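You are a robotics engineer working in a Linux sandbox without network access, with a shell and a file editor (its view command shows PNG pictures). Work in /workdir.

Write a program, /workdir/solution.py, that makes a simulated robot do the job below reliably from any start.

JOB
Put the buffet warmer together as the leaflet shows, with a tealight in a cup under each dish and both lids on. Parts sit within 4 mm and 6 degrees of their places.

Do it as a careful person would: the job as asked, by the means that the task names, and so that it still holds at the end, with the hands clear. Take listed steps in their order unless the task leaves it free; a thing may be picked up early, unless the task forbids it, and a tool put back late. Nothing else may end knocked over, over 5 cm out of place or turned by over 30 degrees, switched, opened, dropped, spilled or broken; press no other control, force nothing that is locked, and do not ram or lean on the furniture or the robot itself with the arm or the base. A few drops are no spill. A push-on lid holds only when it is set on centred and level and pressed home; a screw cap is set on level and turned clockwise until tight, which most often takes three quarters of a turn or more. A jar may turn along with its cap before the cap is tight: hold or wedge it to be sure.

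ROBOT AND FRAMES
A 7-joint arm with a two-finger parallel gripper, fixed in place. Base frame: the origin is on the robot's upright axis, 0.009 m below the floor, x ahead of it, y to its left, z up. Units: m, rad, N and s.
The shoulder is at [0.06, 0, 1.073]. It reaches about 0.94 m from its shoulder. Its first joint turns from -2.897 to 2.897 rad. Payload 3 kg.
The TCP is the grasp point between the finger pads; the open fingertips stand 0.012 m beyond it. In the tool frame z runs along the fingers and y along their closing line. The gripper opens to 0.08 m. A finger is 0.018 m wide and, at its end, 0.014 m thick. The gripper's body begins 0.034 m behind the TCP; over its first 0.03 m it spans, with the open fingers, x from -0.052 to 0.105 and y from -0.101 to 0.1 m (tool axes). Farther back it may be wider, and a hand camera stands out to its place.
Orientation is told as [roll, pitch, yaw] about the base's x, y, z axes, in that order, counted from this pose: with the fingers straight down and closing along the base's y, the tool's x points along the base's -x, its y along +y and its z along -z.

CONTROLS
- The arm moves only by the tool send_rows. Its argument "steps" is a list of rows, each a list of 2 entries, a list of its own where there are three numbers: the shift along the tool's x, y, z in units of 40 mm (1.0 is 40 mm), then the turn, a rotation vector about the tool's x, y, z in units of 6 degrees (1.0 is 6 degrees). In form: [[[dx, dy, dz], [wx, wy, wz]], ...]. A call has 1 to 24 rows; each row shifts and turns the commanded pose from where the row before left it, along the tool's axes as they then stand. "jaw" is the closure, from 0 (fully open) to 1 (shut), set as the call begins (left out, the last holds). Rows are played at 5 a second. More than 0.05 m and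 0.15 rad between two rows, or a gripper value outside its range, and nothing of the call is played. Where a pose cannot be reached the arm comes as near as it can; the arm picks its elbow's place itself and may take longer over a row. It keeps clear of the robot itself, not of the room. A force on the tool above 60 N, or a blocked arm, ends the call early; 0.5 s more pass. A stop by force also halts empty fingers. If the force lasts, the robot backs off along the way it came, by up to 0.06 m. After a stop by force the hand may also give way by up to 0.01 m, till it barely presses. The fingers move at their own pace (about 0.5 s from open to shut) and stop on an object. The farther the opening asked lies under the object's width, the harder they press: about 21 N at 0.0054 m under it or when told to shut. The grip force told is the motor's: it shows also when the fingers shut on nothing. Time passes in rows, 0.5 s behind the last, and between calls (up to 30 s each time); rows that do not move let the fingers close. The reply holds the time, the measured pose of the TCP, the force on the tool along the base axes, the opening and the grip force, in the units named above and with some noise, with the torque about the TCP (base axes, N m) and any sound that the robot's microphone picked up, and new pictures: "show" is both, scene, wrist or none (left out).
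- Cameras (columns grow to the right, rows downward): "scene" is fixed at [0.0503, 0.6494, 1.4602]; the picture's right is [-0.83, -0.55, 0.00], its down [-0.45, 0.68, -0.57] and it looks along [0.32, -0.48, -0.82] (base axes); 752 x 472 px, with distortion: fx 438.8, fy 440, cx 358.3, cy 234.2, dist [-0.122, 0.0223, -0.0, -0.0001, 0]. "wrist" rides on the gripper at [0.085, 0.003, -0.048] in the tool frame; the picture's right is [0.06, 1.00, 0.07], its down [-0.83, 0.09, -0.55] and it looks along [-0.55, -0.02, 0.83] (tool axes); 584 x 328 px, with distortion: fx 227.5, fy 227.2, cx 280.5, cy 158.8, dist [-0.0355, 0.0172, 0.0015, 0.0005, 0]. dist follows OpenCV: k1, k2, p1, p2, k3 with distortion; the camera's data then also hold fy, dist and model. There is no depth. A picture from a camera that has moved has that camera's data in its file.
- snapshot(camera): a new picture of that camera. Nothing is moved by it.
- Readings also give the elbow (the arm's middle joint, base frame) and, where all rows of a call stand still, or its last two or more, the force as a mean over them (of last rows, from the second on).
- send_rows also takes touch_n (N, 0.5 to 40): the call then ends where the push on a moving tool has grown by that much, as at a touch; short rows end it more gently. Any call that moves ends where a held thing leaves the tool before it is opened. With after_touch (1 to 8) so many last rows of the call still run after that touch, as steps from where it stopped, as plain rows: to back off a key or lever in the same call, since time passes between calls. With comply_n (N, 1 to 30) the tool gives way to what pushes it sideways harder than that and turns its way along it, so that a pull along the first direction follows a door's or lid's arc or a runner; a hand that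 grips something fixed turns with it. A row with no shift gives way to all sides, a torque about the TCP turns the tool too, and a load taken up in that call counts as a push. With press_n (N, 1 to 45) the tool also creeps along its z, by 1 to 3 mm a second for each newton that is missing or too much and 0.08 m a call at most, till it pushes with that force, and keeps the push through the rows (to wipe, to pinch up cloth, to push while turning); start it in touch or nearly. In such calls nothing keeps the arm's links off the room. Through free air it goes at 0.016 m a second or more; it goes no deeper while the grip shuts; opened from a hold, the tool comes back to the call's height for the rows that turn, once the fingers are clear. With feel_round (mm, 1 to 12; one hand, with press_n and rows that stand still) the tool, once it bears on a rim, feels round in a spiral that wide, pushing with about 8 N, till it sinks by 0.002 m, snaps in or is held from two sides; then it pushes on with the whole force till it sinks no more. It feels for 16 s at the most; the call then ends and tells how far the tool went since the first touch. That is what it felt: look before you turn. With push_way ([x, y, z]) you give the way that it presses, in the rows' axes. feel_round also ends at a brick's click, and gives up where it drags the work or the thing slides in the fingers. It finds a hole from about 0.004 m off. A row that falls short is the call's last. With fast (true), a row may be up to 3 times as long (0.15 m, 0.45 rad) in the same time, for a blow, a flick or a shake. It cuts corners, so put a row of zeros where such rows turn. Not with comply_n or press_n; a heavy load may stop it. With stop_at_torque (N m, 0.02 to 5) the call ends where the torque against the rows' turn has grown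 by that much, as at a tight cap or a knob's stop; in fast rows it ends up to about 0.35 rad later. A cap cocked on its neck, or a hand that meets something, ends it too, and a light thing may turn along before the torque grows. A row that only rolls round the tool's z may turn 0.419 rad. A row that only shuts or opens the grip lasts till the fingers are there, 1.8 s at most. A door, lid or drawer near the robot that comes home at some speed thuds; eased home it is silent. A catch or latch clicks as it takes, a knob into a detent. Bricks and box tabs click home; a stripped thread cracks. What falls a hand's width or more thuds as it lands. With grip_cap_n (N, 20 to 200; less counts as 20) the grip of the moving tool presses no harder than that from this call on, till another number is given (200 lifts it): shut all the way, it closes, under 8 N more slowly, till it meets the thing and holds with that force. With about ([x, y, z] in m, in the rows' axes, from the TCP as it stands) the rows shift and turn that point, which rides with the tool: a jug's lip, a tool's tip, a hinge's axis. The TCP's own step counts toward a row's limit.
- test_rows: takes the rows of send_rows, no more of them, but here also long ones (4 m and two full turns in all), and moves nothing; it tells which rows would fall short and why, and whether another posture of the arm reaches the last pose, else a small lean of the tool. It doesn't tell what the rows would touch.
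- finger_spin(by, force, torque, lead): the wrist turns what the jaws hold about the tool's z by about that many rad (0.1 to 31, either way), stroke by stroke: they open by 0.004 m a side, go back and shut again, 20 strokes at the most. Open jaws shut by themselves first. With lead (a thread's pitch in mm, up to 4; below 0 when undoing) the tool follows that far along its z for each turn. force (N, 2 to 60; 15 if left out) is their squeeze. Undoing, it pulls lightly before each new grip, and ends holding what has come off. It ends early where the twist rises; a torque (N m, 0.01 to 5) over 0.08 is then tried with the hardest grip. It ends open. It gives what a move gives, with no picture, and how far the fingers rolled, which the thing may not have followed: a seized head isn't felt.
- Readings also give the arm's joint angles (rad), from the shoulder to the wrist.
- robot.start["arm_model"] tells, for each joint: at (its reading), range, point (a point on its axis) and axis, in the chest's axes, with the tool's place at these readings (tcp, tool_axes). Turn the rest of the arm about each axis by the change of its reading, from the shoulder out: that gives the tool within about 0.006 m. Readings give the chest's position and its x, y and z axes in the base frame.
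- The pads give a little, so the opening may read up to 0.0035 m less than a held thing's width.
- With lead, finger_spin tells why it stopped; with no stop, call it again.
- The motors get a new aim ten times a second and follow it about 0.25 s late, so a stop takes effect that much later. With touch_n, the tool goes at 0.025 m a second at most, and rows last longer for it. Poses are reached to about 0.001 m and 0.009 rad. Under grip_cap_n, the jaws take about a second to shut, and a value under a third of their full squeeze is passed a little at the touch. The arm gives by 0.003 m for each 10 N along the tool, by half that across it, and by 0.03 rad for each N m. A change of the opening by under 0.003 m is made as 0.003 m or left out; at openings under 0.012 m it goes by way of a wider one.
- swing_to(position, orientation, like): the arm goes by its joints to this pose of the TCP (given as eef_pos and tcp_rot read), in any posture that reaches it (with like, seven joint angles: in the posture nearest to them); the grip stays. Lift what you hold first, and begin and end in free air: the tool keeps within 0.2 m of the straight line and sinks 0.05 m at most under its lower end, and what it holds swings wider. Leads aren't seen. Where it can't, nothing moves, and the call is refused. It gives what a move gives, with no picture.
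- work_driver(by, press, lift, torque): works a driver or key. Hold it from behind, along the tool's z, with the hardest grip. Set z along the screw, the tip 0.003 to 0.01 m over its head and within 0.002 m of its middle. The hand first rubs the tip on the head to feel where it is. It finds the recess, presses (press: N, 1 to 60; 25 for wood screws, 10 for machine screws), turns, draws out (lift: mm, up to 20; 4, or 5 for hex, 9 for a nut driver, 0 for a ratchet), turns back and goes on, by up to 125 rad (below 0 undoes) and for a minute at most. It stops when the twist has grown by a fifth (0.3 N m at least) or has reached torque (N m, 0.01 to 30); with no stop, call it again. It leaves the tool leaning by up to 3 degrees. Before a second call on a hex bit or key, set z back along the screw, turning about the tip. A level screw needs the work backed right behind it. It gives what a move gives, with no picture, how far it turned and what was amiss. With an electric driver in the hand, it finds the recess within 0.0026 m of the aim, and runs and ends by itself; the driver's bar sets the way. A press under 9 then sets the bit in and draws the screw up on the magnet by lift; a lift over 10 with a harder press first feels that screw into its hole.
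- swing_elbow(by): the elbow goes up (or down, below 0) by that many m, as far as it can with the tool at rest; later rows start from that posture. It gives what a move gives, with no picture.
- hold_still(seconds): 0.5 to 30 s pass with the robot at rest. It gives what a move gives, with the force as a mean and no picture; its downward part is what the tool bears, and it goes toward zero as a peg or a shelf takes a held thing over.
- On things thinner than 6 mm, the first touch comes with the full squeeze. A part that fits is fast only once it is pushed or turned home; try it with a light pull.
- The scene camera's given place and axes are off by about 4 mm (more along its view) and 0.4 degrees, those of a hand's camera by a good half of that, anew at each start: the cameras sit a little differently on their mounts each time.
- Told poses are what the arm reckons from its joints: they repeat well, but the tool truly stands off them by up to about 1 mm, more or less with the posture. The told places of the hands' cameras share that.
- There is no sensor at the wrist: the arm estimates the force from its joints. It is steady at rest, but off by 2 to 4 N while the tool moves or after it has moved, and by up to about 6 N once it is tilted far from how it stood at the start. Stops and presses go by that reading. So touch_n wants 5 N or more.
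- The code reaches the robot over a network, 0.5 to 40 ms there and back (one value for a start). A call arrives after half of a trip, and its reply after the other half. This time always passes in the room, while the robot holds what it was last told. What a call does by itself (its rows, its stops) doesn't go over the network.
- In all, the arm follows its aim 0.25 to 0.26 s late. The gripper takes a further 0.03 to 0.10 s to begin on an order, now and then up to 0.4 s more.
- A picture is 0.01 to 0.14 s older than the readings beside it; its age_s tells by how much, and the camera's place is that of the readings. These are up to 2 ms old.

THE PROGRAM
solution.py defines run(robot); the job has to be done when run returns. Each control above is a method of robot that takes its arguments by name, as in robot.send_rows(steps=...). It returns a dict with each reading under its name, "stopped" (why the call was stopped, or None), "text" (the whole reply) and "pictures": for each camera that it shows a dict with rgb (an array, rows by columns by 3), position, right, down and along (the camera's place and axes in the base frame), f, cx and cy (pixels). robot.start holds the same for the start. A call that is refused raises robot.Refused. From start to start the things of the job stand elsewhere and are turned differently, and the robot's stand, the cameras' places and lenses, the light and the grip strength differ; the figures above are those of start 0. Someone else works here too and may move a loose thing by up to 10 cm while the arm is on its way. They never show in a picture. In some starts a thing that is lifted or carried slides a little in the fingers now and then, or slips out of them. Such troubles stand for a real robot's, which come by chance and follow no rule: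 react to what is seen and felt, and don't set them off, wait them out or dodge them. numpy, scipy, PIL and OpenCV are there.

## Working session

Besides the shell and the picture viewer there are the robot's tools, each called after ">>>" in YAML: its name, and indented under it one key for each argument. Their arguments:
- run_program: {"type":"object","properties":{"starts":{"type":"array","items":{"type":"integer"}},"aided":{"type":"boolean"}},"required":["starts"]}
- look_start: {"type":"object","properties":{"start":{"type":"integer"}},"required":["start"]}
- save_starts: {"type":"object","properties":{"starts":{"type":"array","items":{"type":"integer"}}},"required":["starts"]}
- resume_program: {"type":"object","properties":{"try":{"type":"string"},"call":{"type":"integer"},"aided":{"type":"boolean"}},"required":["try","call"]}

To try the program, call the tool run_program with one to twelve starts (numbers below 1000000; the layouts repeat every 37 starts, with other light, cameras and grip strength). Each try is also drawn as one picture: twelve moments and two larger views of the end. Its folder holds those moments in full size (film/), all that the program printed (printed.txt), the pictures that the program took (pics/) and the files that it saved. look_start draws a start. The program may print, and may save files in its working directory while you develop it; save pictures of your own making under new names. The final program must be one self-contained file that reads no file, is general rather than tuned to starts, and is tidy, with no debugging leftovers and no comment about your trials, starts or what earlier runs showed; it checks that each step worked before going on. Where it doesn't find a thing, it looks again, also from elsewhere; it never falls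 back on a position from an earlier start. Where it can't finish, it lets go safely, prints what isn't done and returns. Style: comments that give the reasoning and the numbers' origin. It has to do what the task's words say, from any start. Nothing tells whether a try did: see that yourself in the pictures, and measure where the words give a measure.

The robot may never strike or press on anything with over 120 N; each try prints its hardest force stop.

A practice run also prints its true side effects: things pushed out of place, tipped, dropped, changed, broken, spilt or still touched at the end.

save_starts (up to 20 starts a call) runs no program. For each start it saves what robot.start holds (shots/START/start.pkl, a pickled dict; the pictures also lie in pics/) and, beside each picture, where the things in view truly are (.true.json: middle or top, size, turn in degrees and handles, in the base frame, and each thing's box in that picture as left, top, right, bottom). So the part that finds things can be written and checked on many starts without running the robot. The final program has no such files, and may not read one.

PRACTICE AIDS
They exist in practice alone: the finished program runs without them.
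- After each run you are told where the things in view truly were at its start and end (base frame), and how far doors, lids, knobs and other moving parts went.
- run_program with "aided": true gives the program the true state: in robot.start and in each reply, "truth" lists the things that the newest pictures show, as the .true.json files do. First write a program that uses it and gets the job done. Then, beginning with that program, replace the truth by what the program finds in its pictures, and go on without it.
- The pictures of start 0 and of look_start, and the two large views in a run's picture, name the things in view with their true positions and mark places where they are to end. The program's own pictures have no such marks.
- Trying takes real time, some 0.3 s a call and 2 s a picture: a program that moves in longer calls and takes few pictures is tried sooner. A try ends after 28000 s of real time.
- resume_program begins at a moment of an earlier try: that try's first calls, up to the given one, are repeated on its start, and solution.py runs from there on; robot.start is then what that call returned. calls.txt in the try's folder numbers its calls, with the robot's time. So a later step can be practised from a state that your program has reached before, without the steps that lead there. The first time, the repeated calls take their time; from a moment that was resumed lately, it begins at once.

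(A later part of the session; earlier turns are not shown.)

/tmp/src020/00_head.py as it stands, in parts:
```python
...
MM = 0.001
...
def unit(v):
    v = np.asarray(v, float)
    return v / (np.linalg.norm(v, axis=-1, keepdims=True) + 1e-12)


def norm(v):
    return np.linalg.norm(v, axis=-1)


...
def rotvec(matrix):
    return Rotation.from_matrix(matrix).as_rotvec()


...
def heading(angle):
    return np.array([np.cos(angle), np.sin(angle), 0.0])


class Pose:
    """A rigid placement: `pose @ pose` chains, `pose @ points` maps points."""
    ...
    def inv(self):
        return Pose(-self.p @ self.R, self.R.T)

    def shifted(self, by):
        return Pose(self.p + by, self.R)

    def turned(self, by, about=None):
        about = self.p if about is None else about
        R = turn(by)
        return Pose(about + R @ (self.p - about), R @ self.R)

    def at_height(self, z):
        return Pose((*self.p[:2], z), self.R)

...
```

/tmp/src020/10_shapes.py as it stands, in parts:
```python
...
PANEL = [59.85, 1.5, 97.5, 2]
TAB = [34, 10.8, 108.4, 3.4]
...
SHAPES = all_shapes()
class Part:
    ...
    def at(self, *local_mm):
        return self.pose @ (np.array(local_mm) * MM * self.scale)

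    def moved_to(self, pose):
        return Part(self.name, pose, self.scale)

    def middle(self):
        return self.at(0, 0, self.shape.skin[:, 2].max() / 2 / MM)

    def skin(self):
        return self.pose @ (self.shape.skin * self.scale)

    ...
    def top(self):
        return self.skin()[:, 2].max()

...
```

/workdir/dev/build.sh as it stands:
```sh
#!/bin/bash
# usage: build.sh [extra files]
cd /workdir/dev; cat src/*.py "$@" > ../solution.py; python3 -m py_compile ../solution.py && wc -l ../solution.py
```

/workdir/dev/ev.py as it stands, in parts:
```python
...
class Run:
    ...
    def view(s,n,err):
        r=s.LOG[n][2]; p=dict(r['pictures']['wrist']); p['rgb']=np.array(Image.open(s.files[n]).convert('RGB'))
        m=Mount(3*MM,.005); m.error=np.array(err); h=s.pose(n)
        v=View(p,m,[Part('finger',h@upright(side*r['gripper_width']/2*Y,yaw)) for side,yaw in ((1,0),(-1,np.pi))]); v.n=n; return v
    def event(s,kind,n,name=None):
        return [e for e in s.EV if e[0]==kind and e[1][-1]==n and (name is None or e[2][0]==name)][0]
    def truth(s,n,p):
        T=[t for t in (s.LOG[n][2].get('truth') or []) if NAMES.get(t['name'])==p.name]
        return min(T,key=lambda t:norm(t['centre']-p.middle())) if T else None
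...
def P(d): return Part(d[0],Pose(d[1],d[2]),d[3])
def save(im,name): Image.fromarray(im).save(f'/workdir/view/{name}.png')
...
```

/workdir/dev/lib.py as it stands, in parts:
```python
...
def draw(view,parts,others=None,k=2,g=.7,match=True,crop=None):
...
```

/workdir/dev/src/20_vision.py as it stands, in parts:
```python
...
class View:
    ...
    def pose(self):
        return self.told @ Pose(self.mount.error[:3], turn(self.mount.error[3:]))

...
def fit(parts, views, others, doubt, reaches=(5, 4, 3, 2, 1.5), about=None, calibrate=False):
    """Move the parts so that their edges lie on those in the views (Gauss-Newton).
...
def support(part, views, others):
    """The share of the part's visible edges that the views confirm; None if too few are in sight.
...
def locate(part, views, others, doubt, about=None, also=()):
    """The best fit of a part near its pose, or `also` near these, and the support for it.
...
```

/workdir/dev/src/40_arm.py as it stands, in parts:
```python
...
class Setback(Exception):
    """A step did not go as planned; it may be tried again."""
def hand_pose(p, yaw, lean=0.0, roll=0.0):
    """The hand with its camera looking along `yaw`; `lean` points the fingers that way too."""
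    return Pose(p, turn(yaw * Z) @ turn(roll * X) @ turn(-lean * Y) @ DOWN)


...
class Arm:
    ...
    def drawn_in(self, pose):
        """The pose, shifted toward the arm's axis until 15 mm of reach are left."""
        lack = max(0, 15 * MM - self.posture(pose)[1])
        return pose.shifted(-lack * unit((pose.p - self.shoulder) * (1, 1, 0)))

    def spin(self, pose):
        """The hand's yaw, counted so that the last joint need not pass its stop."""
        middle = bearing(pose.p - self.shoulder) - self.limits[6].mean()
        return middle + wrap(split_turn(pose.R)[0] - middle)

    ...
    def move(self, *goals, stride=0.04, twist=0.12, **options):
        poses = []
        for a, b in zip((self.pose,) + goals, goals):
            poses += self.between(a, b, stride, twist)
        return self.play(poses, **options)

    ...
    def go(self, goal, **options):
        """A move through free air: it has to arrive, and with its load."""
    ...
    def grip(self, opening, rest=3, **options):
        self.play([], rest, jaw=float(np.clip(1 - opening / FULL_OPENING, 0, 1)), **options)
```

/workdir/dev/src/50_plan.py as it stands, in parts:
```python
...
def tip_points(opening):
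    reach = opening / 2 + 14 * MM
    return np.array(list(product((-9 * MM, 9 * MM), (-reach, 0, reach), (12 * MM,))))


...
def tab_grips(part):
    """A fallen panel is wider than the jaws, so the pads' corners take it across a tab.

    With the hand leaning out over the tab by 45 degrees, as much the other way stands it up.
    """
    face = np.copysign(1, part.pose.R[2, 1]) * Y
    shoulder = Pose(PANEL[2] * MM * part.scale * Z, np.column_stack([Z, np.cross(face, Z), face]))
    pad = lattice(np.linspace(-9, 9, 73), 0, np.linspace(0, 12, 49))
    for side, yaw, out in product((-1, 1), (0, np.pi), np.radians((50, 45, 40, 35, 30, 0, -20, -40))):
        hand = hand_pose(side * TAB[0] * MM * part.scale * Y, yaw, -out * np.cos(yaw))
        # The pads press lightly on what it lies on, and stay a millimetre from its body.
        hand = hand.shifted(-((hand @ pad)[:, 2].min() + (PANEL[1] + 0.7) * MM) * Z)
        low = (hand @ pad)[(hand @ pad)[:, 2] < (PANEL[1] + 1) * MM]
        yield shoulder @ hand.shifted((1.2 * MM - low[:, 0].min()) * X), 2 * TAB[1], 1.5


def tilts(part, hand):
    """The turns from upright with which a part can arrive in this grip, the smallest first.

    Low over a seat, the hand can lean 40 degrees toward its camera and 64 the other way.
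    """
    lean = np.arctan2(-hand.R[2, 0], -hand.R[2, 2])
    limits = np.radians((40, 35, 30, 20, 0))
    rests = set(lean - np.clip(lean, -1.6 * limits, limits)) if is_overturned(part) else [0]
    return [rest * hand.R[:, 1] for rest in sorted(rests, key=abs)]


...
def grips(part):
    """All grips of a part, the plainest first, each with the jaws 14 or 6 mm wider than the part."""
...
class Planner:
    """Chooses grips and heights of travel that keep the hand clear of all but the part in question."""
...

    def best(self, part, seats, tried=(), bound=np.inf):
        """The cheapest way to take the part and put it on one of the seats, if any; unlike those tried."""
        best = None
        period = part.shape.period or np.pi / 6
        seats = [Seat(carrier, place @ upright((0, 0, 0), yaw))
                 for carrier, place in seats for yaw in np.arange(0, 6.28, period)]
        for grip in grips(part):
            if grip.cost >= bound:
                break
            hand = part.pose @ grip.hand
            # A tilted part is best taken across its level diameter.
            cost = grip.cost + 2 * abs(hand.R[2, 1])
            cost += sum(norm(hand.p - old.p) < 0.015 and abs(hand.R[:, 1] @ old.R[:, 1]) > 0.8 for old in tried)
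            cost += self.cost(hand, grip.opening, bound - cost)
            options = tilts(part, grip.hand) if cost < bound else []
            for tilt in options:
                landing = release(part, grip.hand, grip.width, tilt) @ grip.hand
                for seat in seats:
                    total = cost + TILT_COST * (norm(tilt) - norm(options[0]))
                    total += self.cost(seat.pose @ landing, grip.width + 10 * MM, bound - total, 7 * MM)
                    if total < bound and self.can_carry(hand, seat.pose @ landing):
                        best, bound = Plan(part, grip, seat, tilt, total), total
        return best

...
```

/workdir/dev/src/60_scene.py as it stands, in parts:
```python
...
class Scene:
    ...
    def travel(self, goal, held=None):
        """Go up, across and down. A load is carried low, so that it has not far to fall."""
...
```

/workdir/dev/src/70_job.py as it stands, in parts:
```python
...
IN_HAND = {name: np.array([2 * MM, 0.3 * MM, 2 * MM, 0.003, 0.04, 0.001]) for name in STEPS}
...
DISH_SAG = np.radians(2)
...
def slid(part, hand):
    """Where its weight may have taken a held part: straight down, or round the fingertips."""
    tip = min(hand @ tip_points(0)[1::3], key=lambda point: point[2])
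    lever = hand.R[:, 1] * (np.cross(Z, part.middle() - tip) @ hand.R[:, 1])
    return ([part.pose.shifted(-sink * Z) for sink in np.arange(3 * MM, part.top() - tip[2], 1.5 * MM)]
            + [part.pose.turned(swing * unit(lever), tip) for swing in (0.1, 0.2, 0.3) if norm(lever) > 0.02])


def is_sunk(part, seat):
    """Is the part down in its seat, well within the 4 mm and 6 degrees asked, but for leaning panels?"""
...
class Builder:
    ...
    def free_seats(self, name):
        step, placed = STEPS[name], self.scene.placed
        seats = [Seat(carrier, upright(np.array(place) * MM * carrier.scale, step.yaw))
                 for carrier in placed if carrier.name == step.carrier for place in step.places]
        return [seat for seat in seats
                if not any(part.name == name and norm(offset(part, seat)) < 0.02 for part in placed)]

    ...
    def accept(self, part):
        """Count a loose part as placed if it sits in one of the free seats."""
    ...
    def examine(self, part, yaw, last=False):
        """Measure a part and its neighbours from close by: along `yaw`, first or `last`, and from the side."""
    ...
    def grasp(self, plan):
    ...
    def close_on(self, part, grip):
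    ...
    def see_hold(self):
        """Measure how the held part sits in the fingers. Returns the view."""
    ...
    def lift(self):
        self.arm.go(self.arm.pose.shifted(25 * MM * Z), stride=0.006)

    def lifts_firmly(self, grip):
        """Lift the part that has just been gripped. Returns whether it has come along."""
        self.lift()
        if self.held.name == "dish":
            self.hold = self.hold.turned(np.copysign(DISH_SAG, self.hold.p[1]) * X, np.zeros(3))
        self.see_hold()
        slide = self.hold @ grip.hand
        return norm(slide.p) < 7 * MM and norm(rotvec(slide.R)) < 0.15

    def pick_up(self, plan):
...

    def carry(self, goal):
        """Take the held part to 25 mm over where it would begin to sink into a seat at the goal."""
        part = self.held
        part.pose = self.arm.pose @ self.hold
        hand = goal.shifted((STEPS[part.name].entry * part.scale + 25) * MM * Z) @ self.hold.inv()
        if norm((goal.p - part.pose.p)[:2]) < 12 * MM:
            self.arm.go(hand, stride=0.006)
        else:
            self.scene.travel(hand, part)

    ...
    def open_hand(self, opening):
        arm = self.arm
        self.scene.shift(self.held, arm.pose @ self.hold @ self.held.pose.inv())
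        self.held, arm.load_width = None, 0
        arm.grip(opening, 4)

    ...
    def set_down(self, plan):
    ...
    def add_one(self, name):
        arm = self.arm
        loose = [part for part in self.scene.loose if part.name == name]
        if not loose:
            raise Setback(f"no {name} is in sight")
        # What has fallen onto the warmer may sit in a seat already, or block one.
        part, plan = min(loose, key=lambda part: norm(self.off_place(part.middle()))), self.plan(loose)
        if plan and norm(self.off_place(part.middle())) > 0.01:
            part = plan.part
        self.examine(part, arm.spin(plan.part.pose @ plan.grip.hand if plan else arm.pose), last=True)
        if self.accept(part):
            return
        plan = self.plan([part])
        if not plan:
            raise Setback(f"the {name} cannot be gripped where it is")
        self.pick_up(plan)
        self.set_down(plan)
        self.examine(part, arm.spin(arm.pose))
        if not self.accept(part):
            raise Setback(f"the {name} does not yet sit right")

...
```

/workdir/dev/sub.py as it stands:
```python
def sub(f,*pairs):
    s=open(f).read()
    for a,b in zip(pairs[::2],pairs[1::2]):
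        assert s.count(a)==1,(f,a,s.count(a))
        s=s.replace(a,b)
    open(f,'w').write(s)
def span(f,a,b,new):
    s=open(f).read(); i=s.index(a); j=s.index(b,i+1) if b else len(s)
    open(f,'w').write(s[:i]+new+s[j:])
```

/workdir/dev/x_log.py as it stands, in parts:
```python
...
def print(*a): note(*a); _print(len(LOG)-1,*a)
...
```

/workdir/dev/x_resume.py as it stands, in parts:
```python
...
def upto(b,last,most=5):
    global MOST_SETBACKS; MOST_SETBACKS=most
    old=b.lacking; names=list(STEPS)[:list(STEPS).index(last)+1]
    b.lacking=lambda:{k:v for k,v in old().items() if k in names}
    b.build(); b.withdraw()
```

>>> resume_program:
  try: "020_start55"
  call: 197
  aided: true

```text
start 55: the program ran to its end; ended at 744 s after 156 calls; force stops 0; side effects: none; picture: runs/022_start55/film.png
truly, at the start (base frame, m): warmer base middle [0.511, 0.477, 0.745], turned -46.0 degrees; top frame middle [0.403, 0.345, 0.747], turned -45.0 degrees; side panel middle [0.679, 0.25, 0.792], turned 118.0 degrees; burner cup middle [0.797, 0.194, 0.74], turned -168.0 degrees; tealight middle [0.592, 0.296, 0.749], turned 52.0 degrees; small steel dish middle [0.243, 0.768, 0.764], turned 143.0 degrees; small steel lid middle [0.341, 0.647, 0.756], turned -79.0 degrees; side panel middle [0.734, 0.288, 0.792], turned 103.0 degrees; burner cup middle [0.637, 0.22, 0.748], turned 146.0 degrees; tealight middle [0.71, 0.151, 0.748], turned -33.0 degrees; small steel dish middle [0.254, 0.528, 0.764], turned 52.0 degrees; small steel lid middle [0.158, 0.648, 0.756], turned -83.0 degrees; serving board middle [0.254, 0.649, 0.736], turned -44.0 degrees
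truly, at the end (base frame, m): warmer base middle [0.511, 0.477, 0.745], turned -46.0 degrees; top frame middle [0.403, 0.345, 0.747], turned -45.0 degrees; side panel middle [0.591, 0.393, 0.793], turned -136.0 degrees; burner cup middle [0.549, 0.437, 0.749], turned 121.0 degrees; tealight middle [0.549, 0.438, 0.756], turned -38.0 degrees; small steel dish middle [0.243, 0.768, 0.764], turned 143.0 degrees; small steel lid middle [0.341, 0.647, 0.756], turned -79.0 degrees; side panel middle [0.843, 0.341, 0.734], turned 101.0 degrees; burner cup middle [0.473, 0.516, 0.749], turned -147.0 degrees; tealight middle [0.472, 0.517, 0.756], turned 55.0 degrees; small steel dish middle [0.254, 0.528, 0.764], turned 52.0 degrees; small steel lid middle [0.158, 0.648, 0.756], turned -83.0 degrees; slotted board middle [0.659, 0.236, 0.744], turned -49.0 degrees; buffet warmer leaflet middle [0.719, 0.656, 0.865], turned -48.0 degrees
67 Setback: the panel keeps sliding in the fingers.
103 Setback: the panel keeps sliding in the fingers.
124 Setback: the panel has been moved.
140 Setback: the panel cannot be gripped where it is.
156 Setback: the panel cannot be gripped where it is.
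Traceback (most recent call last):
  File "solution.py", line 1966, in run
    try: hook(b); judge(spy)
         ~~~~^^^
  File "solution.py", line 1974, in hook
    def hook(b): upto(b,'panel')
                 ~~~~^^^^^^^^^^^
  File "solution.py", line 1973, in upto
    b.build(); b.withdraw()
    ~~~~~~~^^
  File "solution.py", line 1856, in build
    raise Setback("there were too many setbacks")
<run_path>.Setback: there were too many setbacks
```

```bash
cd /workdir; cut -c1-200 runs/022_start55/notes.txt | head -70
```

```text
  0   seat cup [-0.5, 0.6, 0.4] tilt 0.4 yaw 42.8
  0   seat cup [0.4, 0.6, -0.3] tilt 1.0 yaw -58.9
  0   seat tealight [0.9, 0.2, 0.5] tilt 1.1 yaw 29.8
  0   seat tealight [-0.4, 1.3, -0.1] tilt 1.2 yaw -73.2
  2 STOCK
 11 track panel 4 0.19 [0.0, 0.0, 0.0] err [56.1, 38.0, 0.4] tilt 0.4/0
 11 stock: missing [] [('panel', 'err [0.4, 0.1, 0.1] tilt 100.1/100')] 5s
 17 track panel 2 0.83 [-0.3, -0.2, -0.1] err [0.4, -0.5, 0.3] tilt 0.2/0
 17 PICK panel cost 0.14 [0.0, 0.0, 78.3] lean [0. 0. 0.] q [ 0.38  0.7   0.    1.73 -0.    0.72  1.47] ('base', 0)
 21 track panel 1 0.86 [-0.1, 0.3, -0.0] err [0.2, -0.2, 0.3] tilt 0.2/0
 24   held 0.0029 31.6 [ 1.101  0.956 -0.855  1.674  0.866  0.942  0.991]
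 26   in hand panel 0.85 [-0.1, 0.1, 0.2] [ 0.   0.1 -0. ] foot [0.1, 0.1, 0.2] 0.0029 err [-0.2, 0.1, 0.4] tilt 0.4/0 before err [-0.3, 0.1, 0.5] tilt 0.4/0
 29   in hand panel 0.64 [-0.1, -0.0, 0.1] [ 0. -0. -0.] foot [-0.1, -0.0, 0.1] 0.0029 err [-0.3, -0.0, 0.4] tilt 0.4/0 before err [-0.3, -0.0, 0.6] tilt 0.4/0
 29 track base 1 0.97 [0.2, 0.2, -0.0] err [-0.1, 0.3, 0.3] tilt 0.1/0
 36   down True [-0.7, -0.7, 0.1] [ 0.9 -0.5 -0.2]
 45 track panel 2 0.84 [0.0, 0.0, 0.0] err [-0.2, 0.5, 0.2] tilt 2.1/2
 45   seat panel [0.8, -1.6, 0.1] tilt 2.1 yaw -0.1
 50 track panel 2 0.85 [0.0, -0.0, 0.0] err [0.3, 0.1, 0.8] tilt 99.8/100
 50 PICK panel cost 2.30 [-32.7, 12.8, 97.9] lean [  0. 130.  -0.] q [ 0.34  1.19  0.    1.13 -0.65  0.4  -2.38] ('board', 0)
 54 track panel 1 0.71 [0.2, 0.4, 0.0] err [0.6, 0.3, 0.8] tilt 99.8/100
 59   held 0.0204 32.0 [ 0.635  1.241 -0.41   1.169  0.112  0.335 -2.78 ]
 61   in hand panel 0.91 [-3.6, -0.0, -0.5] [-0.3 14.3  0. ] foot [-14.0, -0.3, 21.8] 0.0204 err [0.4, 0.1, 1.7] tilt 85.6/83 before err [0.7, 1.8, 14.5] tilt 99.8/83
 67   in hand panel 0.88 [-3.2, 0.3, -0.5] [-0.3 15.1 -0. ] foot [-14.1, 0.1, 23.2] 0.0204 err [0.1, -0.3, 0.9] tilt 84.7/84 before err [-0.1, 1.7, 14.2] tilt 99.7/84
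 67 Setback: the panel keeps sliding in the fingers.
 70   down True [0.0, 0.0, -0.4] [-0.7  0.4  1.3]
 74 STOCK
 83 stock: missing [] [] 0s
 88 track panel 2 0.81 [0.0, 0.0, 0.0] err [0.4, -0.2, 1.1] tilt 99.8/100
 88 PICK panel cost 3.32 [-32.7, 12.8, 97.9] lean [  0. 130.  -0.] q [ 0.34  1.19  0.    1.13 -0.66  0.41 -2.37] ('board', 0)
 92 track panel 1 0.68 [0.1, 0.0, 0.0] err [0.6, -0.1, 1.1] tilt 99.8/100
 95   held 0.0204 32.0 [ 0.648  1.244 -0.426  1.168  0.141  0.342 -2.805]
 97   in hand panel 0.93 [-3.9, 0.2, -0.3] [-0.3 14.9  0. ] foot [-14.6, -0.0, 23.0] 0.0204 err [-0.2, 0.4, 2.1] tilt 85.1/83 before err [0.1, 2.5, 15.6] tilt 99.9/83
103   in hand panel 0.87 [-2.5, 0.2, -1.2] [-0.2 15.4 -0. ] foot [-13.6, 0.1, 22.9] 0.0204 err [1.1, -0.2, 1.7] tilt 84.8/84 before err [0.5, 1.8, 14.3] tilt 100.0/84
103 Setback: the panel keeps sliding in the fingers.
104    send_rows stopped in row 4: the held thing left the tool; the commanded pose is  [0.8413, 0.2739, 0.8007] [-0.3, 0.9, -1.7] 0.0
106 STOCK
115 track panel 4 0.11 [0.0, 0.0, 0.0] err [-0.5, -8.3, 44.3] tilt 99.8/100
115 stock: missing [] [('panel', 'err [0.1, 0.1, 0.0] tilt 100.0/100')] 5s
120 track panel 2 0.88 [-0.0, -0.0, 0.0] err [0.1, 0.3, -0.2] tilt 100.0/100
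120 PICK panel cost 4.27 [-32.7, 12.8, 97.9] lean [  0. 130.  -0.] q [ 0.35  1.22  0.    1.1  -0.54  0.37 -2.52] ('board', 0)
124 track panel 1 0.07 [0.0, 0.0, 0.0] err [-53.9, -31.7, 12.8] tilt 100.0/90
124 Setback: the panel has been moved.
126 STOCK
135 track panel 4 0.08 [0.0, 0.0, 0.0] err [-53.9, -31.7, 12.8] tilt 100.0/90
135 stock: missing [] [('panel', 'err [-0.0, 0.0, -0.7] tilt 90.1/90')] 5s
140 track panel 2 0.97 [0.0, 0.0, 0.0] err [-0.2, 0.1, -0.2] tilt 90.1/90
140 Setback: the panel cannot be gripped where it is.
142 STOCK
151 stock: missing [] [] 0s
156 track panel 2 0.99 [0.0, 0.0, 0.0] err [-0.1, 0.1, -0.4] tilt 90.2/90
156 Setback: the panel cannot be gripped where it is.
```

```bash
cd /workdir/dev; python3 mkresume.py 020_start55 188; cat > h_regrip.py <<'E'
def hook(b):
    part=min((p for p in b.scene.loose if p.name=='panel'),key=lambda p:norm(p.middle()-b.arm.pose.p))
    plan=b.plan([part]); g=b.grasp; l=b.lift
    def fake(plan):
        b.held,b.hold,b.origin,b.arm.load_width=part,plan.grip.hand.inv(),part.pose,.0029
    def nolift(): b.lift=l
    b.grasp=fake; b.lift=nolift; b.pick_up(plan); b.grasp=g; b.set_down(plan); b.examine(part,b.arm.spin(b.arm.pose)); b.accept(part)
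E
./build.sh x_log.py x_resume.py h_regrip.py
```

```text
1980 ../solution.py
```

>>> resume_program:
  try: "020_start55"
  call: 189
  aided: true

```text
start 55: the program ran to its end; ended at 410 s after 24 calls; force stops 0; side effects: none; picture: runs/023_start55/film.png
truly, at the start (base frame, m): warmer base middle [0.511, 0.477, 0.745], turned -46.0 degrees; top frame middle [0.403, 0.345, 0.747], turned -45.0 degrees; side panel middle [0.679, 0.25, 0.792], turned 118.0 degrees; burner cup middle [0.797, 0.194, 0.74], turned -168.0 degrees; tealight middle [0.592, 0.296, 0.749], turned 52.0 degrees; small steel dish middle [0.243, 0.768, 0.764], turned 143.0 degrees; small steel lid middle [0.341, 0.647, 0.756], turned -79.0 degrees; side panel middle [0.734, 0.288, 0.792], turned 103.0 degrees; burner cup middle [0.637, 0.22, 0.748], turned 146.0 degrees; tealight middle [0.71, 0.151, 0.748], turned -33.0 degrees; small steel dish middle [0.254, 0.528, 0.764], turned 52.0 degrees; small steel lid middle [0.158, 0.648, 0.756], turned -83.0 degrees; serving board middle [0.254, 0.649, 0.736], turned -44.0 degrees
truly, at the end (base frame, m): warmer base middle [0.511, 0.477, 0.745], turned -46.0 degrees; top frame middle [0.403, 0.345, 0.747], turned -45.0 degrees; side panel middle [0.679, 0.25, 0.792], turned 118.0 degrees; burner cup middle [0.549, 0.437, 0.749], turned 121.0 degrees; tealight middle [0.549, 0.438, 0.756], turned -38.0 degrees; small steel dish middle [0.243, 0.768, 0.764], turned 143.0 degrees; small steel lid middle [0.341, 0.647, 0.756], turned -79.0 degrees; side panel middle [0.594, 0.392, 0.793], turned 44.0 degrees; burner cup middle [0.473, 0.516, 0.749], turned -147.0 degrees; tealight middle [0.472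, 0.517, 0.756], turned 55.0 degrees; small steel dish middle [0.254, 0.528, 0.764], turned 52.0 degrees; small steel lid middle [0.158, 0.648, 0.756], turned -83.0 degrees; slotted board middle [0.659, 0.236, 0.744], turned -49.0 degrees; buffet warmer leaflet middle [0.719, 0.656, 0.865], turned -48.0 degrees
24 c 0,-0,z18 0,-0,z18|t -0,0,z25 -1,-0,z25|p 163,-37,z62 2,1,z63t2|f 20,-169,z16|d -341,9,z33 -160,-149,z33|l -186,-4,z25 -313,-135,z25
```

```bash
cd /workdir; cut -c1-200 runs/023_start55/notes.txt | tail -n +5 | head -40
```

```text
  1   in hand panel 0.78 [-0.1, 0.2, 12.9] [-0.   0.4  0. ] foot [0.4, 0.3, 12.9] 0.0023 err [-0.0, -0.5, -0.3] tilt 0.3/0 before err [0.2, -0.3, 12.6] tilt 0.1/0
  7   in hand panel 0.76 [-0.0, 0.2, -0.1] [ 0.1 -0.3  0. ] foot [-0.5, 0.0, -0.1] 0.0029 err [-0.6, 0.5, -0.3] tilt 0.1/0 before err [-0.4, 0.3, -0.3] tilt 0.3/0
 11   in hand panel 0.58 [0.3, -0.1, -0.7] [-0.1 -0.2 -0. ] foot [0.1, -0.0, -0.7] 0.0029 err [-0.9, 0.2, 0.3] tilt 0.3/0 before err [-0.8, 0.4, -0.4] tilt 0.2/0
 11 track base 1 0.96 [0.2, -0.2, -0.0] err [-0.1, 0.0, 0.3] tilt 0.1/0
 14   down True [0.6, 0.5, 0.5] [-0.6  0.5  2.9]
 23 track panel 2 0.78 [0.8, 0.2, -0.4] err [0.8, -0.3, 0.5] tilt 1.3/2
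 23   seat panel [-1.1, 2.5, 0.3] tilt 1.3 yaw -0.2
 24 c 0,-0,z18 0,-0,z18|t -0,0,z25 -1,-0,z25|p 163,-37,z62 2,1,z63t2|f 20,-169,z16|d -341,9,z33 -160,-149,z33|l -186,-4,z25 -313,-135,z25
```

```bash
cd /workdir/dev; python3 - <<'E'
from sub import *
f='src/50_plan.py'
span(f,'''    for side, yaw, out in product((-1, 1), (0, np.pi)''','''def tilts(''','''    leans = np.radians((50, 45, 40, 35, 30, 0, -20, -40))
    for side, yaw, out, below in product((-1, 1), (0, np.pi), leans, (0.7, 1.5, 2.5, 4)):
        hand = hand_pose(side * TAB[0] * MM * part.scale * Y, yaw, -out * np.cos(yaw))
        # The pads go as far below it as they can with a light press, and stay a millimetre from its body.
        hand = hand.shifted(-((hand @ pad)[:, 2].min() + (PANEL[1] + below) * MM) * Z)
        low = (hand @ pad)[(hand @ pad)[:, 2] < (PANEL[1] + 1) * MM]
        yield shoulder @ hand.shifted((1.2 * MM - low[:, 0].min()) * X), 2 * TAB[1], 5.5 - below


''')
sub(f,'''    def best(self, part, seats, tried=(), bound=np.inf):
        """The cheapest way to take the part and put it on one of the seats, if any; unlike those tried."""
''','''    def best(self, part, seats, tried=(), bound=np.inf, given=None):
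        """The cheapest way, if any, to put the part on one of the seats: in the given grip, or one not yet tried."""
''','''        for grip in grips(part):
''','''        for grip in [given] if given else grips(part):
''')
f='src/70_job.py'
sub(f,'for swing in (0.1, 0.2, 0.3) if','for swing in np.arange(0.1, 1.7, 0.1) if')
span(f,'''    def lifts_firmly(self, grip):''','''    def carry(self, goal):''','''    def comes_along(self, grip):
        """Lift the part that has just been gripped. Returns whether it is still as deep in the fingers."""
        self.lift()
        if self.held.name == "dish":
            self.hold = self.hold.turned(np.copysign(DISH_SAG, self.hold.p[1]) * X, np.zeros(3))
        self.see_hold()
        return norm((self.hold @ grip.hand).p) < 7 * MM

    def pick_up(self, plan):
        self.grasp(plan)
        if not self.comes_along(plan.grip):
            # The fingers stay around it while they take it anew, or a panel could topple.
            self.arm.move(self.origin @ self.hold.inv(), stride=1.5 * MM, touch_n=6)
            self.open_hand(plan.grip.opening)
            self.close_on(plan.part, plan.grip)
            if not self.comes_along(plan.grip):
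                raise Setback(f"the {plan.part.name} keeps sliding in the fingers")

    def let_hang(self, plan):
        """A fallen panel that swings about its tab stands itself up when lifted by its length. Returns a new plan."""
        panel = plan.part
        self.arm.go(self.arm.pose.shifted(TAB[2] * MM * Z), stride=0.006)
        self.see_hold()
        self.origin = Pose(self.origin.p, panel.pose.R)
        grip = plan.grip._replace(hand=self.hold.inv())
        plan = Planner(self.scene, panel).best(panel, self.free_seats("panel"), given=grip)
        if not plan:
            raise Setback("the panel hangs so that it cannot be set in")
        return plan

''')
sub(f,'''        self.pick_up(plan)
        self.set_down(plan)
''','''        self.pick_up(plan)
        if name == "panel" and norm(rotvec(self.hold.R @ plan.grip.hand.R)) > 0.1:
            plan = self.let_hang(plan)
        self.set_down(plan)
''')
E
sed -i 's/b.lacking=lambda:{k:v for k,v in old().items() if k in names}/b.lacking=lambda:{k:v for k,v in old().items() if k in names or sys._getframe(1).f_code.co_name=="is_crooked"}/' mkresume.py
python3 mkresume.py 022_start55 74 020_start55; ./build.sh x_log.py x_resume.py h_panel.py; head -3 ../runs/022_start55/calls.txt
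```

```text
1988 ../solution.py
1 6.4 s send_rows
2 8.8 s send_rows
3 9.7 s send_rows
```

>>> resume_program:
  try: "022_start55"
  call: 271
  aided: true

```text
start 55: the program ran to its end; ended at 808 s after 120 calls; force stops 0; side effects: none; picture: runs/024_start55/film.png
truly, at the start (base frame, m): warmer base middle [0.511, 0.477, 0.745], turned -46.0 degrees; top frame middle [0.403, 0.345, 0.747], turned -45.0 degrees; side panel middle [0.679, 0.25, 0.792], turned 118.0 degrees; burner cup middle [0.797, 0.194, 0.74], turned -168.0 degrees; tealight middle [0.592, 0.296, 0.749], turned 52.0 degrees; small steel dish middle [0.243, 0.768, 0.764], turned 143.0 degrees; small steel lid middle [0.341, 0.647, 0.756], turned -79.0 degrees; side panel middle [0.734, 0.288, 0.792], turned 103.0 degrees; burner cup middle [0.637, 0.22, 0.748], turned 146.0 degrees; tealight middle [0.71, 0.151, 0.748], turned -33.0 degrees; small steel dish middle [0.254, 0.528, 0.764], turned 52.0 degrees; small steel lid middle [0.158, 0.648, 0.756], turned -83.0 degrees; serving board middle [0.254, 0.649, 0.736], turned -44.0 degrees
truly, at the end (base frame, m): warmer base middle [0.511, 0.477, 0.745], turned -46.0 degrees; top frame middle [0.403, 0.345, 0.747], turned -45.0 degrees; side panel middle [0.593, 0.393, 0.793], turned -136.0 degrees; burner cup middle [0.549, 0.437, 0.749], turned 121.0 degrees; tealight middle [0.549, 0.438, 0.756], turned -38.0 degrees; small steel dish middle [0.243, 0.768, 0.764], turned 143.0 degrees; small steel lid middle [0.341, 0.647, 0.756], turned -79.0 degrees; side panel middle [0.842, 0.331, 0.734], turned 102.0 degrees; burner cup middle [0.473, 0.516, 0.749], turned -147.0 degrees; tealight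 middle [0.473, 0.517, 0.756], turned 55.0 degrees; small steel dish middle [0.254, 0.528, 0.764], turned 52.0 degrees; small steel lid middle [0.158, 0.648, 0.756], turned -83.0 degrees; slotted board middle [0.659, 0.236, 0.744], turned -49.0 degrees; buffet warmer leaflet middle [0.719, 0.656, 0.865], turned -48.0 degrees
51 Setback: the panel has been moved.
67 Setback: the panel cannot be gripped where it is.
83 Setback: the panel cannot be gripped where it is.
104 Setback: the panel cannot be gripped where it is.
120 Setback: the panel cannot be gripped where it is.
Traceback (most recent call last):
  File "solution.py", line 1980, in run
    try: hook(b); judge(spy)
         ~~~~^^^
  File "solution.py", line 1988, in hook
    def hook(b): upto(b,'panel')
                 ~~~~^^^^^^^^^^^
  File "solution.py", line 1987, in upto
    b.build(); b.withdraw()
    ~~~~~~~^^
  File "solution.py", line 1870, in build
    raise Setback("there were too many setbacks")
<run_path>.Setback: there were too many setbacks
```

```bash
cd /workdir; cut -c1-200 runs/024_start55/notes.txt | tail -n +6 | head -40
```

```text
  2 STOCK
 11 stock: missing [] [] 0s
 16 track panel 2 0.79 [0.0, 0.1, 0.0] err [-0.6, -0.7, 0.3] tilt 2.3/2
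 16 PICK panel cost 0.08 [0.0, 0.0, 78.3] lean [0. 0. 0.] q [ 0.65  0.68  0.    1.77 -0.06  0.69 -0.07] ('base', 0)
 20 track panel 1 0.86 [-0.5, 0.2, -0.0] err [-1.1, -0.5, 0.3] tilt 2.3/2
 28   held 0.0029 31.7 [ 1.19   0.796 -0.606  1.745  0.555  0.778 -0.443]
 42 track panel 2 0.93 [-0.0, -0.0, -0.1] err [-0.1, 0.0, 0.1] tilt 0.2/0
 47 track panel 2 0.84 [-0.0, -0.0, 0.0] err [0.4, 0.3, 0.5] tilt 100.0/100
 47 PICK panel cost 2.32 [-32.7, 9.5, 100.7] lean [  0. 130.  -0.] q [ 0.34  1.2   0.    1.12 -0.64  0.41 -2.39] ('board', 0)
 51 track panel 1 0.09 [0.0, 0.0, 0.0] err [-54.6, -30.7, 14.5] tilt 100.0/90
 51 Setback: the panel has been moved.
 53 STOCK
 62 track panel 4 0.12 [0.0, 0.0, 0.0] err [-54.6, -30.7, 14.5] tilt 100.0/90
 62 stock: missing [] [('panel', 'err [0.4, -0.5, -0.5] tilt 90.0/90')] 5s
 67 track panel 2 0.97 [-0.0, 0.0, -0.0] err [0.2, -0.3, -0.3] tilt 90.0/90
 67 Setback: the panel cannot be gripped where it is.
 69 STOCK
 78 stock: missing [] [] 0s
 83 track panel 2 0.99 [-0.0, -0.0, 0.0] err [-0.0, -0.7, 0.0] tilt 89.9/90
 83 Setback: the panel cannot be gripped where it is.
 85 STOCK
 94 stock: missing [] [] 0s
 99 track panel 2 0.91 [0.1, -0.0, 0.5] err [-0.1, -0.1, 0.5] tilt 0.1/0
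104 track panel 2 0.99 [0.0, -0.0, 0.0] err [0.3, -0.4, -0.4] tilt 90.1/90
104 Setback: the panel cannot be gripped where it is.
106 STOCK
115 stock: missing [] [] 0s
120 track panel 2 0.99 [-0.0, 0.0, -0.0] err [0.2, -0.7, 0.0] tilt 90.2/90
120 Setback: the panel cannot be gripped where it is.
```

```bash
cd /workdir/dev; python3 mkresume.py 022_start55 45 020_start55; echo "def hook(b): b.add_one('panel')" > h_one.py; ./build.sh x_log.py x_resume.py h_one.py
```

```text
1988 ../solution.py
```

>>> resume_program:
  try: "022_start55"
  call: 242
  aided: true

```text
start 55: the program ran to its end; ended at 511 s after 21 calls; force stops 0; side effects: warmer side1 is still touched; picture: runs/025_start55/film.png
truly, at the start (base frame, m): warmer base middle [0.511, 0.477, 0.745], turned -46.0 degrees; top frame middle [0.403, 0.345, 0.747], turned -45.0 degrees; side panel middle [0.679, 0.25, 0.792], turned 118.0 degrees; burner cup middle [0.797, 0.194, 0.74], turned -168.0 degrees; tealight middle [0.592, 0.296, 0.749], turned 52.0 degrees; small steel dish middle [0.243, 0.768, 0.764], turned 143.0 degrees; small steel lid middle [0.341, 0.647, 0.756], turned -79.0 degrees; side panel middle [0.734, 0.288, 0.792], turned 103.0 degrees; burner cup middle [0.637, 0.22, 0.748], turned 146.0 degrees; tealight middle [0.71, 0.151, 0.748], turned -33.0 degrees; small steel dish middle [0.254, 0.528, 0.764], turned 52.0 degrees; small steel lid middle [0.158, 0.648, 0.756], turned -83.0 degrees; serving board middle [0.254, 0.649, 0.736], turned -44.0 degrees
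truly, at the end (base frame, m): warmer base middle [0.511, 0.477, 0.745], turned -46.0 degrees; top frame middle [0.403, 0.345, 0.747], turned -45.0 degrees; side panel middle [0.591, 0.393, 0.793], turned -136.0 degrees; burner cup middle [0.549, 0.437, 0.749], turned 121.0 degrees; tealight middle [0.549, 0.438, 0.756], turned -38.0 degrees; small steel dish middle [0.243, 0.768, 0.764], turned 143.0 degrees; small steel lid middle [0.341, 0.647, 0.756], turned -79.0 degrees; side panel middle [0.798, 0.295, 0.843], turned 94.0 degrees; burner cup middle [0.473, 0.516, 0.749], turned -147.0 degrees; tealight middle [0.472, 0.517, 0.756], turned 55.0 degrees; small steel dish middle [0.254, 0.528, 0.764], turned 52.0 degrees; small steel lid middle [0.158, 0.648, 0.756], turned -83.0 degrees; slotted board middle [0.659, 0.236, 0.744], turned -49.0 degrees; buffet warmer leaflet middle [0.719, 0.656, 0.865], turned -48.0 degrees
Traceback (most recent call last):
  File "solution.py", line 1980, in run
    try: hook(b); judge(spy)
         ~~~~^^^
  File "solution.py", line 1988, in hook
    def hook(b): b.add_one('panel')
                 ~~~~~~~~~^^^^^^^^^
  File "solution.py", line 1802, in add_one
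    plan = self.let_hang(plan)
  File "solution.py", line 1700, in let_hang
    raise Setback("the panel hangs so that it cannot be set in")
<run_path>.Setback: the panel hangs so that it cannot be set in
```

```bash
cd /workdir; cut -c1-200 runs/025_start55/notes.txt | tail -n +6 | head -40
```

```text
  5 track panel 2 0.87 [0.0, -0.0, 0.0] err [0.4, 0.0, 0.5] tilt 99.9/100
  5 PICK panel cost 2.32 [-32.7, 9.5, 100.7] lean [  0. 130.  -0.] q [ 0.34  1.21  0.    1.11 -0.64  0.41 -2.39] ('board', 0)
  9 track panel 1 0.68 [0.1, 0.7, 0.0] err [0.5, 0.5, 0.5] tilt 99.9/100
 17   held 0.0206 31.6 [ 0.625  1.26  -0.405  1.133  0.113  0.358 -2.775]
 19   in hand panel 0.73 [-2.6, 0.0, -0.4] [-0.2 16.2  0. ] foot [-15.2, -0.2, 25.5] 0.0206 err [-0.3, 0.6, -0.5] tilt 83.7/83 before err [-0.3, 2.6, 14.4] tilt 99.7/83
 21   in hand panel 0.72 [-5.2, -0.2, -2.4] [-0.3 32.6  0. ] foot [-6.6, -0.3, 56.1] 0.0206 err [0.8, 0.4, -1.3] tilt 51.4/52 before err [-10.2, 2.6, 23.6] tilt 83.7/52
```

```bash
cd /workdir/dev; python3 - <<'E'
from sub import *
f='src/70_job.py'
span(f,'''    def let_hang(self, plan):''','''        self.origin = Pose(self.origin.p''','''    def let_hang(self, plan):
        """If a fallen panel swings about its tab, its weight is left to stand it up. Returns a new plan."""
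        arm, panel = self.arm, plan.part
        yaw = arm.spin(arm.pose)
        to_foot = heading(yaw) @ (panel.pose.p - arm.pose.p)
        # High enough for it to hang clear of the other panel.
        arm.go(arm.pose.at_height(self.scene.table + 0.24), stride=0.008)
        self.see_hold()
        # Friction stops the swing early; turning the fingers the panel's way takes up some of the rest.
        self.scene.travel(arm.drawn_in(hand_pose(arm.pose.p, yaw, np.copysign(0.35, to_foot))), panel)
        self.see_hold()
''')
E
./build.sh x_log.py x_resume.py h_one.py
```

```text
1994 ../solution.py
```

>>> resume_program:
  try: "022_start55"
  call: 242
  aided: true

```text
start 55: the program ran to its end; ended at 515 s after 20 calls; force stops 0; side effects: warmer side1 is still touched; picture: runs/026_start55/film.png
truly, at the start (base frame, m): warmer base middle [0.511, 0.477, 0.745], turned -46.0 degrees; top frame middle [0.403, 0.345, 0.747], turned -45.0 degrees; side panel middle [0.679, 0.25, 0.792], turned 118.0 degrees; burner cup middle [0.797, 0.194, 0.74], turned -168.0 degrees; tealight middle [0.592, 0.296, 0.749], turned 52.0 degrees; small steel dish middle [0.243, 0.768, 0.764], turned 143.0 degrees; small steel lid middle [0.341, 0.647, 0.756], turned -79.0 degrees; side panel middle [0.734, 0.288, 0.792], turned 103.0 degrees; burner cup middle [0.637, 0.22, 0.748], turned 146.0 degrees; tealight middle [0.71, 0.151, 0.748], turned -33.0 degrees; small steel dish middle [0.254, 0.528, 0.764], turned 52.0 degrees; small steel lid middle [0.158, 0.648, 0.756], turned -83.0 degrees; serving board middle [0.254, 0.649, 0.736], turned -44.0 degrees
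truly, at the end (base frame, m): warmer base middle [0.511, 0.477, 0.745], turned -46.0 degrees; top frame middle [0.403, 0.345, 0.747], turned -45.0 degrees; side panel middle [0.591, 0.393, 0.793], turned -136.0 degrees; burner cup middle [0.549, 0.437, 0.749], turned 121.0 degrees; tealight middle [0.549, 0.438, 0.756], turned -38.0 degrees; small steel dish middle [0.243, 0.768, 0.764], turned 143.0 degrees; small steel lid middle [0.341, 0.647, 0.756], turned -79.0 degrees; side panel middle [0.676, 0.26, 0.943], turned 96.0 degrees; burner cup middle [0.473, 0.516, 0.749], turned -147.0 degrees; tealight middle [0.472, 0.517, 0.756], turned 55.0 degrees; small steel dish middle [0.254, 0.528, 0.764], turned 52.0 degrees; small steel lid middle [0.158, 0.648, 0.756], turned -83.0 degrees; slotted board middle [0.659, 0.236, 0.744], turned -49.0 degrees; buffet warmer leaflet middle [0.719, 0.656, 0.865], turned -48.0 degrees
Traceback (most recent call last):
  File "solution.py", line 1986, in run
    try: hook(b); judge(spy)
         ~~~~^^^
  File "solution.py", line 1994, in hook
    def hook(b): b.add_one('panel')
                 ~~~~~~~~~^^^^^^^^^
  File "solution.py", line 1808, in add_one
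    plan = self.let_hang(plan)
  File "solution.py", line 1706, in let_hang
    raise Setback("the panel hangs so that it cannot be set in")
<run_path>.Setback: the panel hangs so that it cannot be set in
```

```bash
cd /workdir; cut -c1-200 runs/026_start55/notes.txt | tail -n +6 | head -40
```

```text
  5 track panel 2 0.85 [-0.0, 0.0, -0.0] err [0.5, 0.0, 0.6] tilt 99.8/100
  5 PICK panel cost 2.31 [-32.7, 9.5, 100.7] lean [  0. 130.  -0.] q [ 0.34  1.21  0.    1.11 -0.64  0.41 -2.39] ('board', 0)
  9 track panel 1 0.76 [-0.1, 0.5, 0.0] err [0.4, 0.3, 0.6] tilt 99.8/100
 13   held 0.0205 31.8 [ 0.627  1.253 -0.403  1.152  0.105  0.337 -2.768]
 15   in hand panel 0.78 [-2.5, 0.1, -0.3] [-0.2 16.1  0. ] foot [-15.1, -0.1, 25.1] 0.0206 err [-0.3, -0.4, 0.4] tilt 83.9/83 before err [-0.4, 1.6, 15.0] tilt 99.9/83
 18   in hand panel 0.77 [-4.2, -0.1, -1.8] [-0.3 26.8  0. ] foot [-8.2, -0.2, 45.9] 0.0206 err [0.7, 0.3, -1.3] tilt 57.3/58 before err [-7.4, 2.3, 19.6] tilt 83.8/58
 20   in hand panel 0.35 [0.0, 0.0, -0.0] [ 0. -0.  0.] foot [0.0, 0.0, 0.0] 0.0205 err [-4.8, 0.2, 36.7] tilt 107.3/62 before err [-4.8, 0.2, 36.7] tilt 107.3/62
```

```bash
cd /workdir/dev; ls ../runs | tail -3; grep -n "def slid" -A8 src/70_job.py; python3 - <<'E'
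from sub import *
f='src/70_job.py'
sub(f,'''    tip = min(hand @ tip_points(0)[1::3], key=lambda point: point[2])
    lever = hand.R[:, 1] * (np.cross(Z, part.middle() - tip) @ hand.R[:, 1])
    return ([part.pose.shifted(-sink * Z) for sink in np.arange(3 * MM, part.top() - tip[2], 1.5 * MM)]
''','''    corners = hand @ tip_points(0)[1::3]
    tip = min(corners, key=lambda corner: norm(part.skin() - corner).min())
    lever = hand.R[:, 1] * (np.cross(Z, part.middle() - tip) @ hand.R[:, 1])
    return ([part.pose.shifted(-sink * Z) for sink in np.arange(3 * MM, part.top() - corners[:, 2].min(), 1.5 * MM)]
''')
E
cat > t24.py <<'E'
from ev import *
for run,n in (('020_start55',256),('020_start55',261),('026_start55',15),('026_start55',18),('026_start55',20),('017_start11',26),('017_start11',69),('017_start11',96)):
    R=Run(run); e=R.event('hand',n); p=P(e[2]); O=[P(d) for d in e[4] if d[0] in SHAPES]; v=R.view(n,e[5]); h=R.pose(n)
    pose,sh=locate(p,[v],O,IN_HAND[p.name],h,slid(p,h)); print(run,n,round(sh,2),np.degrees(pose.tilt).round(1),R.truth(n,p)['tilt'],(p.moved_to(pose).middle()-R.truth(n,p)['centre'])*1000)
E
python3 t24.py
```

```text
024_start55
025_start55
026_start55
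22:def slid(part, hand):
23-    """Where its weight may have taken a held part: straight down, or round the fingertips."""
24-    tip = min(hand @ tip_points(0)[1::3], key=lambda point: point[2])
25-    lever = hand.R[:, 1] * (np.cross(Z, part.middle() - tip) @ hand.R[:, 1])
26-    return ([part.pose.shifted(-sink * Z) for sink in np.arange(3 * MM, part.top() - tip[2], 1.5 * MM)]
27-            + [part.pose.turned(swing * unit(lever), tip) for swing in np.arange(0.1, 1.7, 0.1) if norm(lever) > 0.02])
28-
29-
30-def is_sunk(part, seat):
020_start55 256 0.71 83.8 83 [ 0.4766 -0.9016  0.4013]
020_start55 261 0.72 53.8 53 [-1.0966  0.5864  0.105 ]
026_start55 15 0.78 83.9 83 [-0.2882 -0.3641  0.4432]
026_start55 18 0.77 57.3 58 [ 0.7186  0.329  -1.3059]
026_start55 20 0.35 106.1 62 [-3.2938  0.3873 30.9271]
017_start11 26 0.79 90.5 90 [-0.5218  0.7342  0.3682]
017_start11 69 0.66 89.0 90 [-0.4027 -0.9308 -0.1522]
017_start11 96 0.68 90.0 90 [-1.3152 -0.6536  0.1189]
```

```bash
cd /workdir/dev; cat > t25.py <<'E'
from ev import *
run,n='026_start55',20
R=Run(run); e=R.event('hand',n); p=P(e[2]); O=[P(d) for d in e[4] if d[0] in SHAPES]; v=R.view(n,e[5]); h=R.pose(n)
print('corners in part',(p.pose.inv()@(h@tip_points(0)[1::3]))*1000)
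ims=[]
for st in slid(p,h):
    if abs(np.degrees(st.tilt)-62)<12:
        t=p.moved_to(st); e0=(t.middle()-R.truth(n,p)['centre'])*1000; fit([t],[v],O,IN_HAND['panel'],about=h); print(np.degrees(st.tilt),e0,np.degrees(t.pose.tilt),support(t,[v],O),(t.middle()-R.truth(n,p)['centre'])*1000); ims.append(draw(v,[t],O,k=1.2))
ims=ims[:4]
save(np.vstack([np.hstack(ims[i:i+2]) for i in range(0,len(ims),2)]),'ev')
E
python3 t25.py
```

```text
corners in part [[-32.6109  -3.4135  97.2094]
 [-32.5309  -4.2966 115.1875]]
72.92130798577935 [-6.6749  0.1101 10.0849] 72.62204948374797 0.27393128121860194 [-6.0127  0.1914 10.1559]
67.19193560893224 [-5.4452  0.2748  5.7502] 67.1586489104522 0.1460773579849554 [-5.2597  0.2495  5.3274]
61.46259609116737 [-3.7916  0.4871  1.5611] 63.55496807621869 0.21322440805920664 [-2.7043  0.5802  2.4928]
55.733299770009765 [-1.7307  0.7448 -2.4408] 56.90976896717042 0.2412248758123794 [-0.0887  0.9491 -2.6198]
50.004061687779995 [ 0.7171  1.0453 -6.2153] 52.446500558662265 0.25635178006748877 [-0.7837  0.8627 -6.4754]
```

View /workdir/view/ev.png

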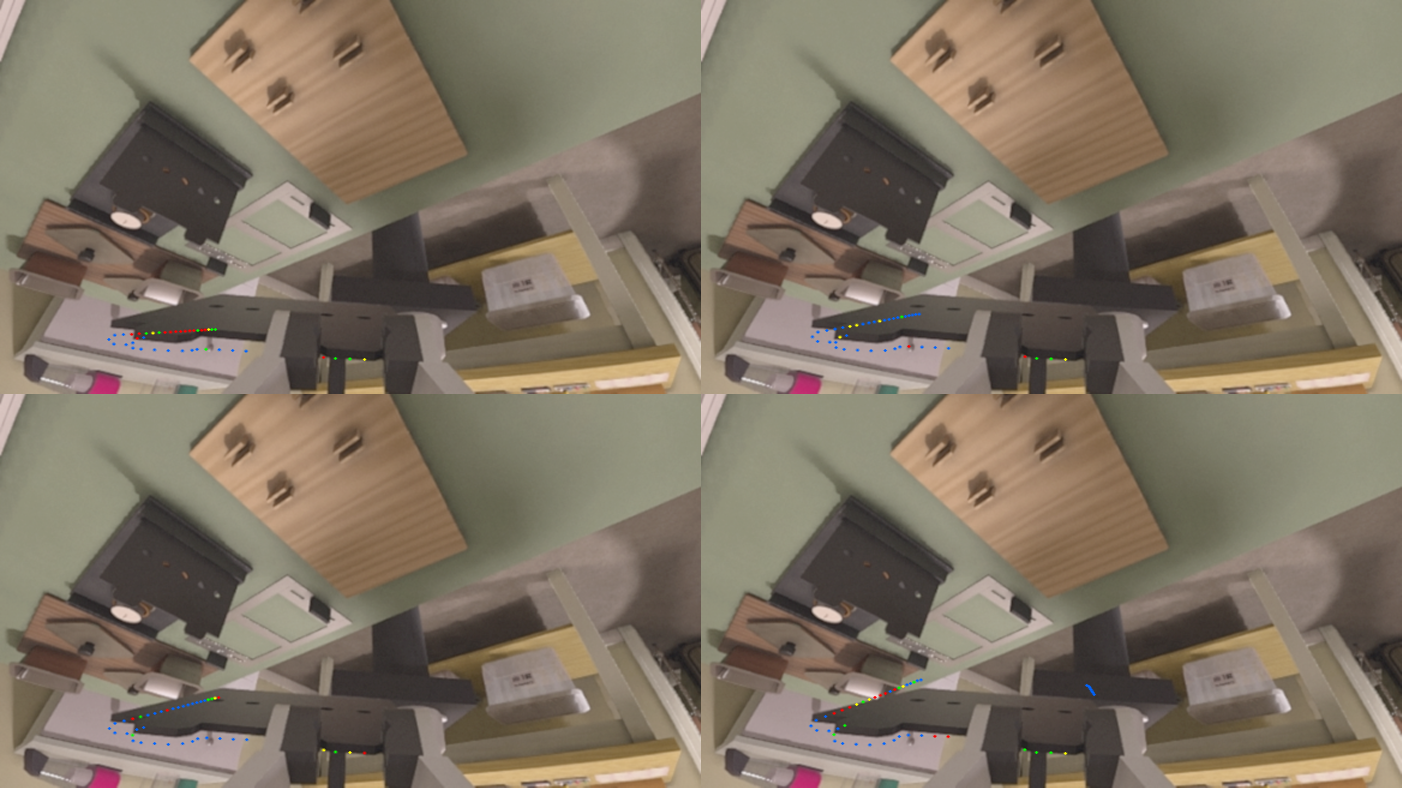

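```bash
cd /workdir/dev; python3 - <<'E'
from sub import *
f='src/70_job.py'
span(f,'def slid(part, hand):','def is_sunk(','''def slid(part, hand):
    """Where its weight may have taken a held part: straight down, or a fallen panel round its tab."""
    depth = part.top() - (hand @ tip_points(0))[:, 2].min()
    poses = [part.pose.shifted(-sink * Z) for sink in np.arange(3 * MM, depth, 1.5 * MM)]
    if part.name == "panel" and part.pose.tilt > 0.5:
        tabs, axis = part.at(0, 0, PANEL[2] + 4), unit(np.cross(part.pose.R[:, 2], Z) @ hand.R[:, 1] * hand.R[:, 1])
        poses += [part.pose.turned(swing * axis, tabs) for swing in np.arange(0.07, part.pose.tilt, 0.07)]
    return poses


''')
E
python3 t24.py; ./build.sh x_log.py x_resume.py h_one.py
```

```text
020_start55 256 0.72 83.7 83 [ 0.527  -0.9373  0.4255]
020_start55 261 0.71 54.2 53 [-0.8795  0.7509  0.154 ]
026_start55 15 0.81 83.5 83 [-0.3188 -0.3619  0.1407]
026_start55 18 0.75 57.5 58 [ 0.6037  0.3677 -1.2221]
026_start55 20 0.56 62.0 62 [4.5182 1.5268 1.1915]
017_start11 26 0.79 90.5 90 [-0.5218  0.7342  0.3682]
017_start11 69 0.66 89.0 90 [-0.4027 -0.9308 -0.1522]
017_start11 96 0.68 90.0 90 [-1.3152 -0.6536  0.1189]
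1996 ../solution.py
```

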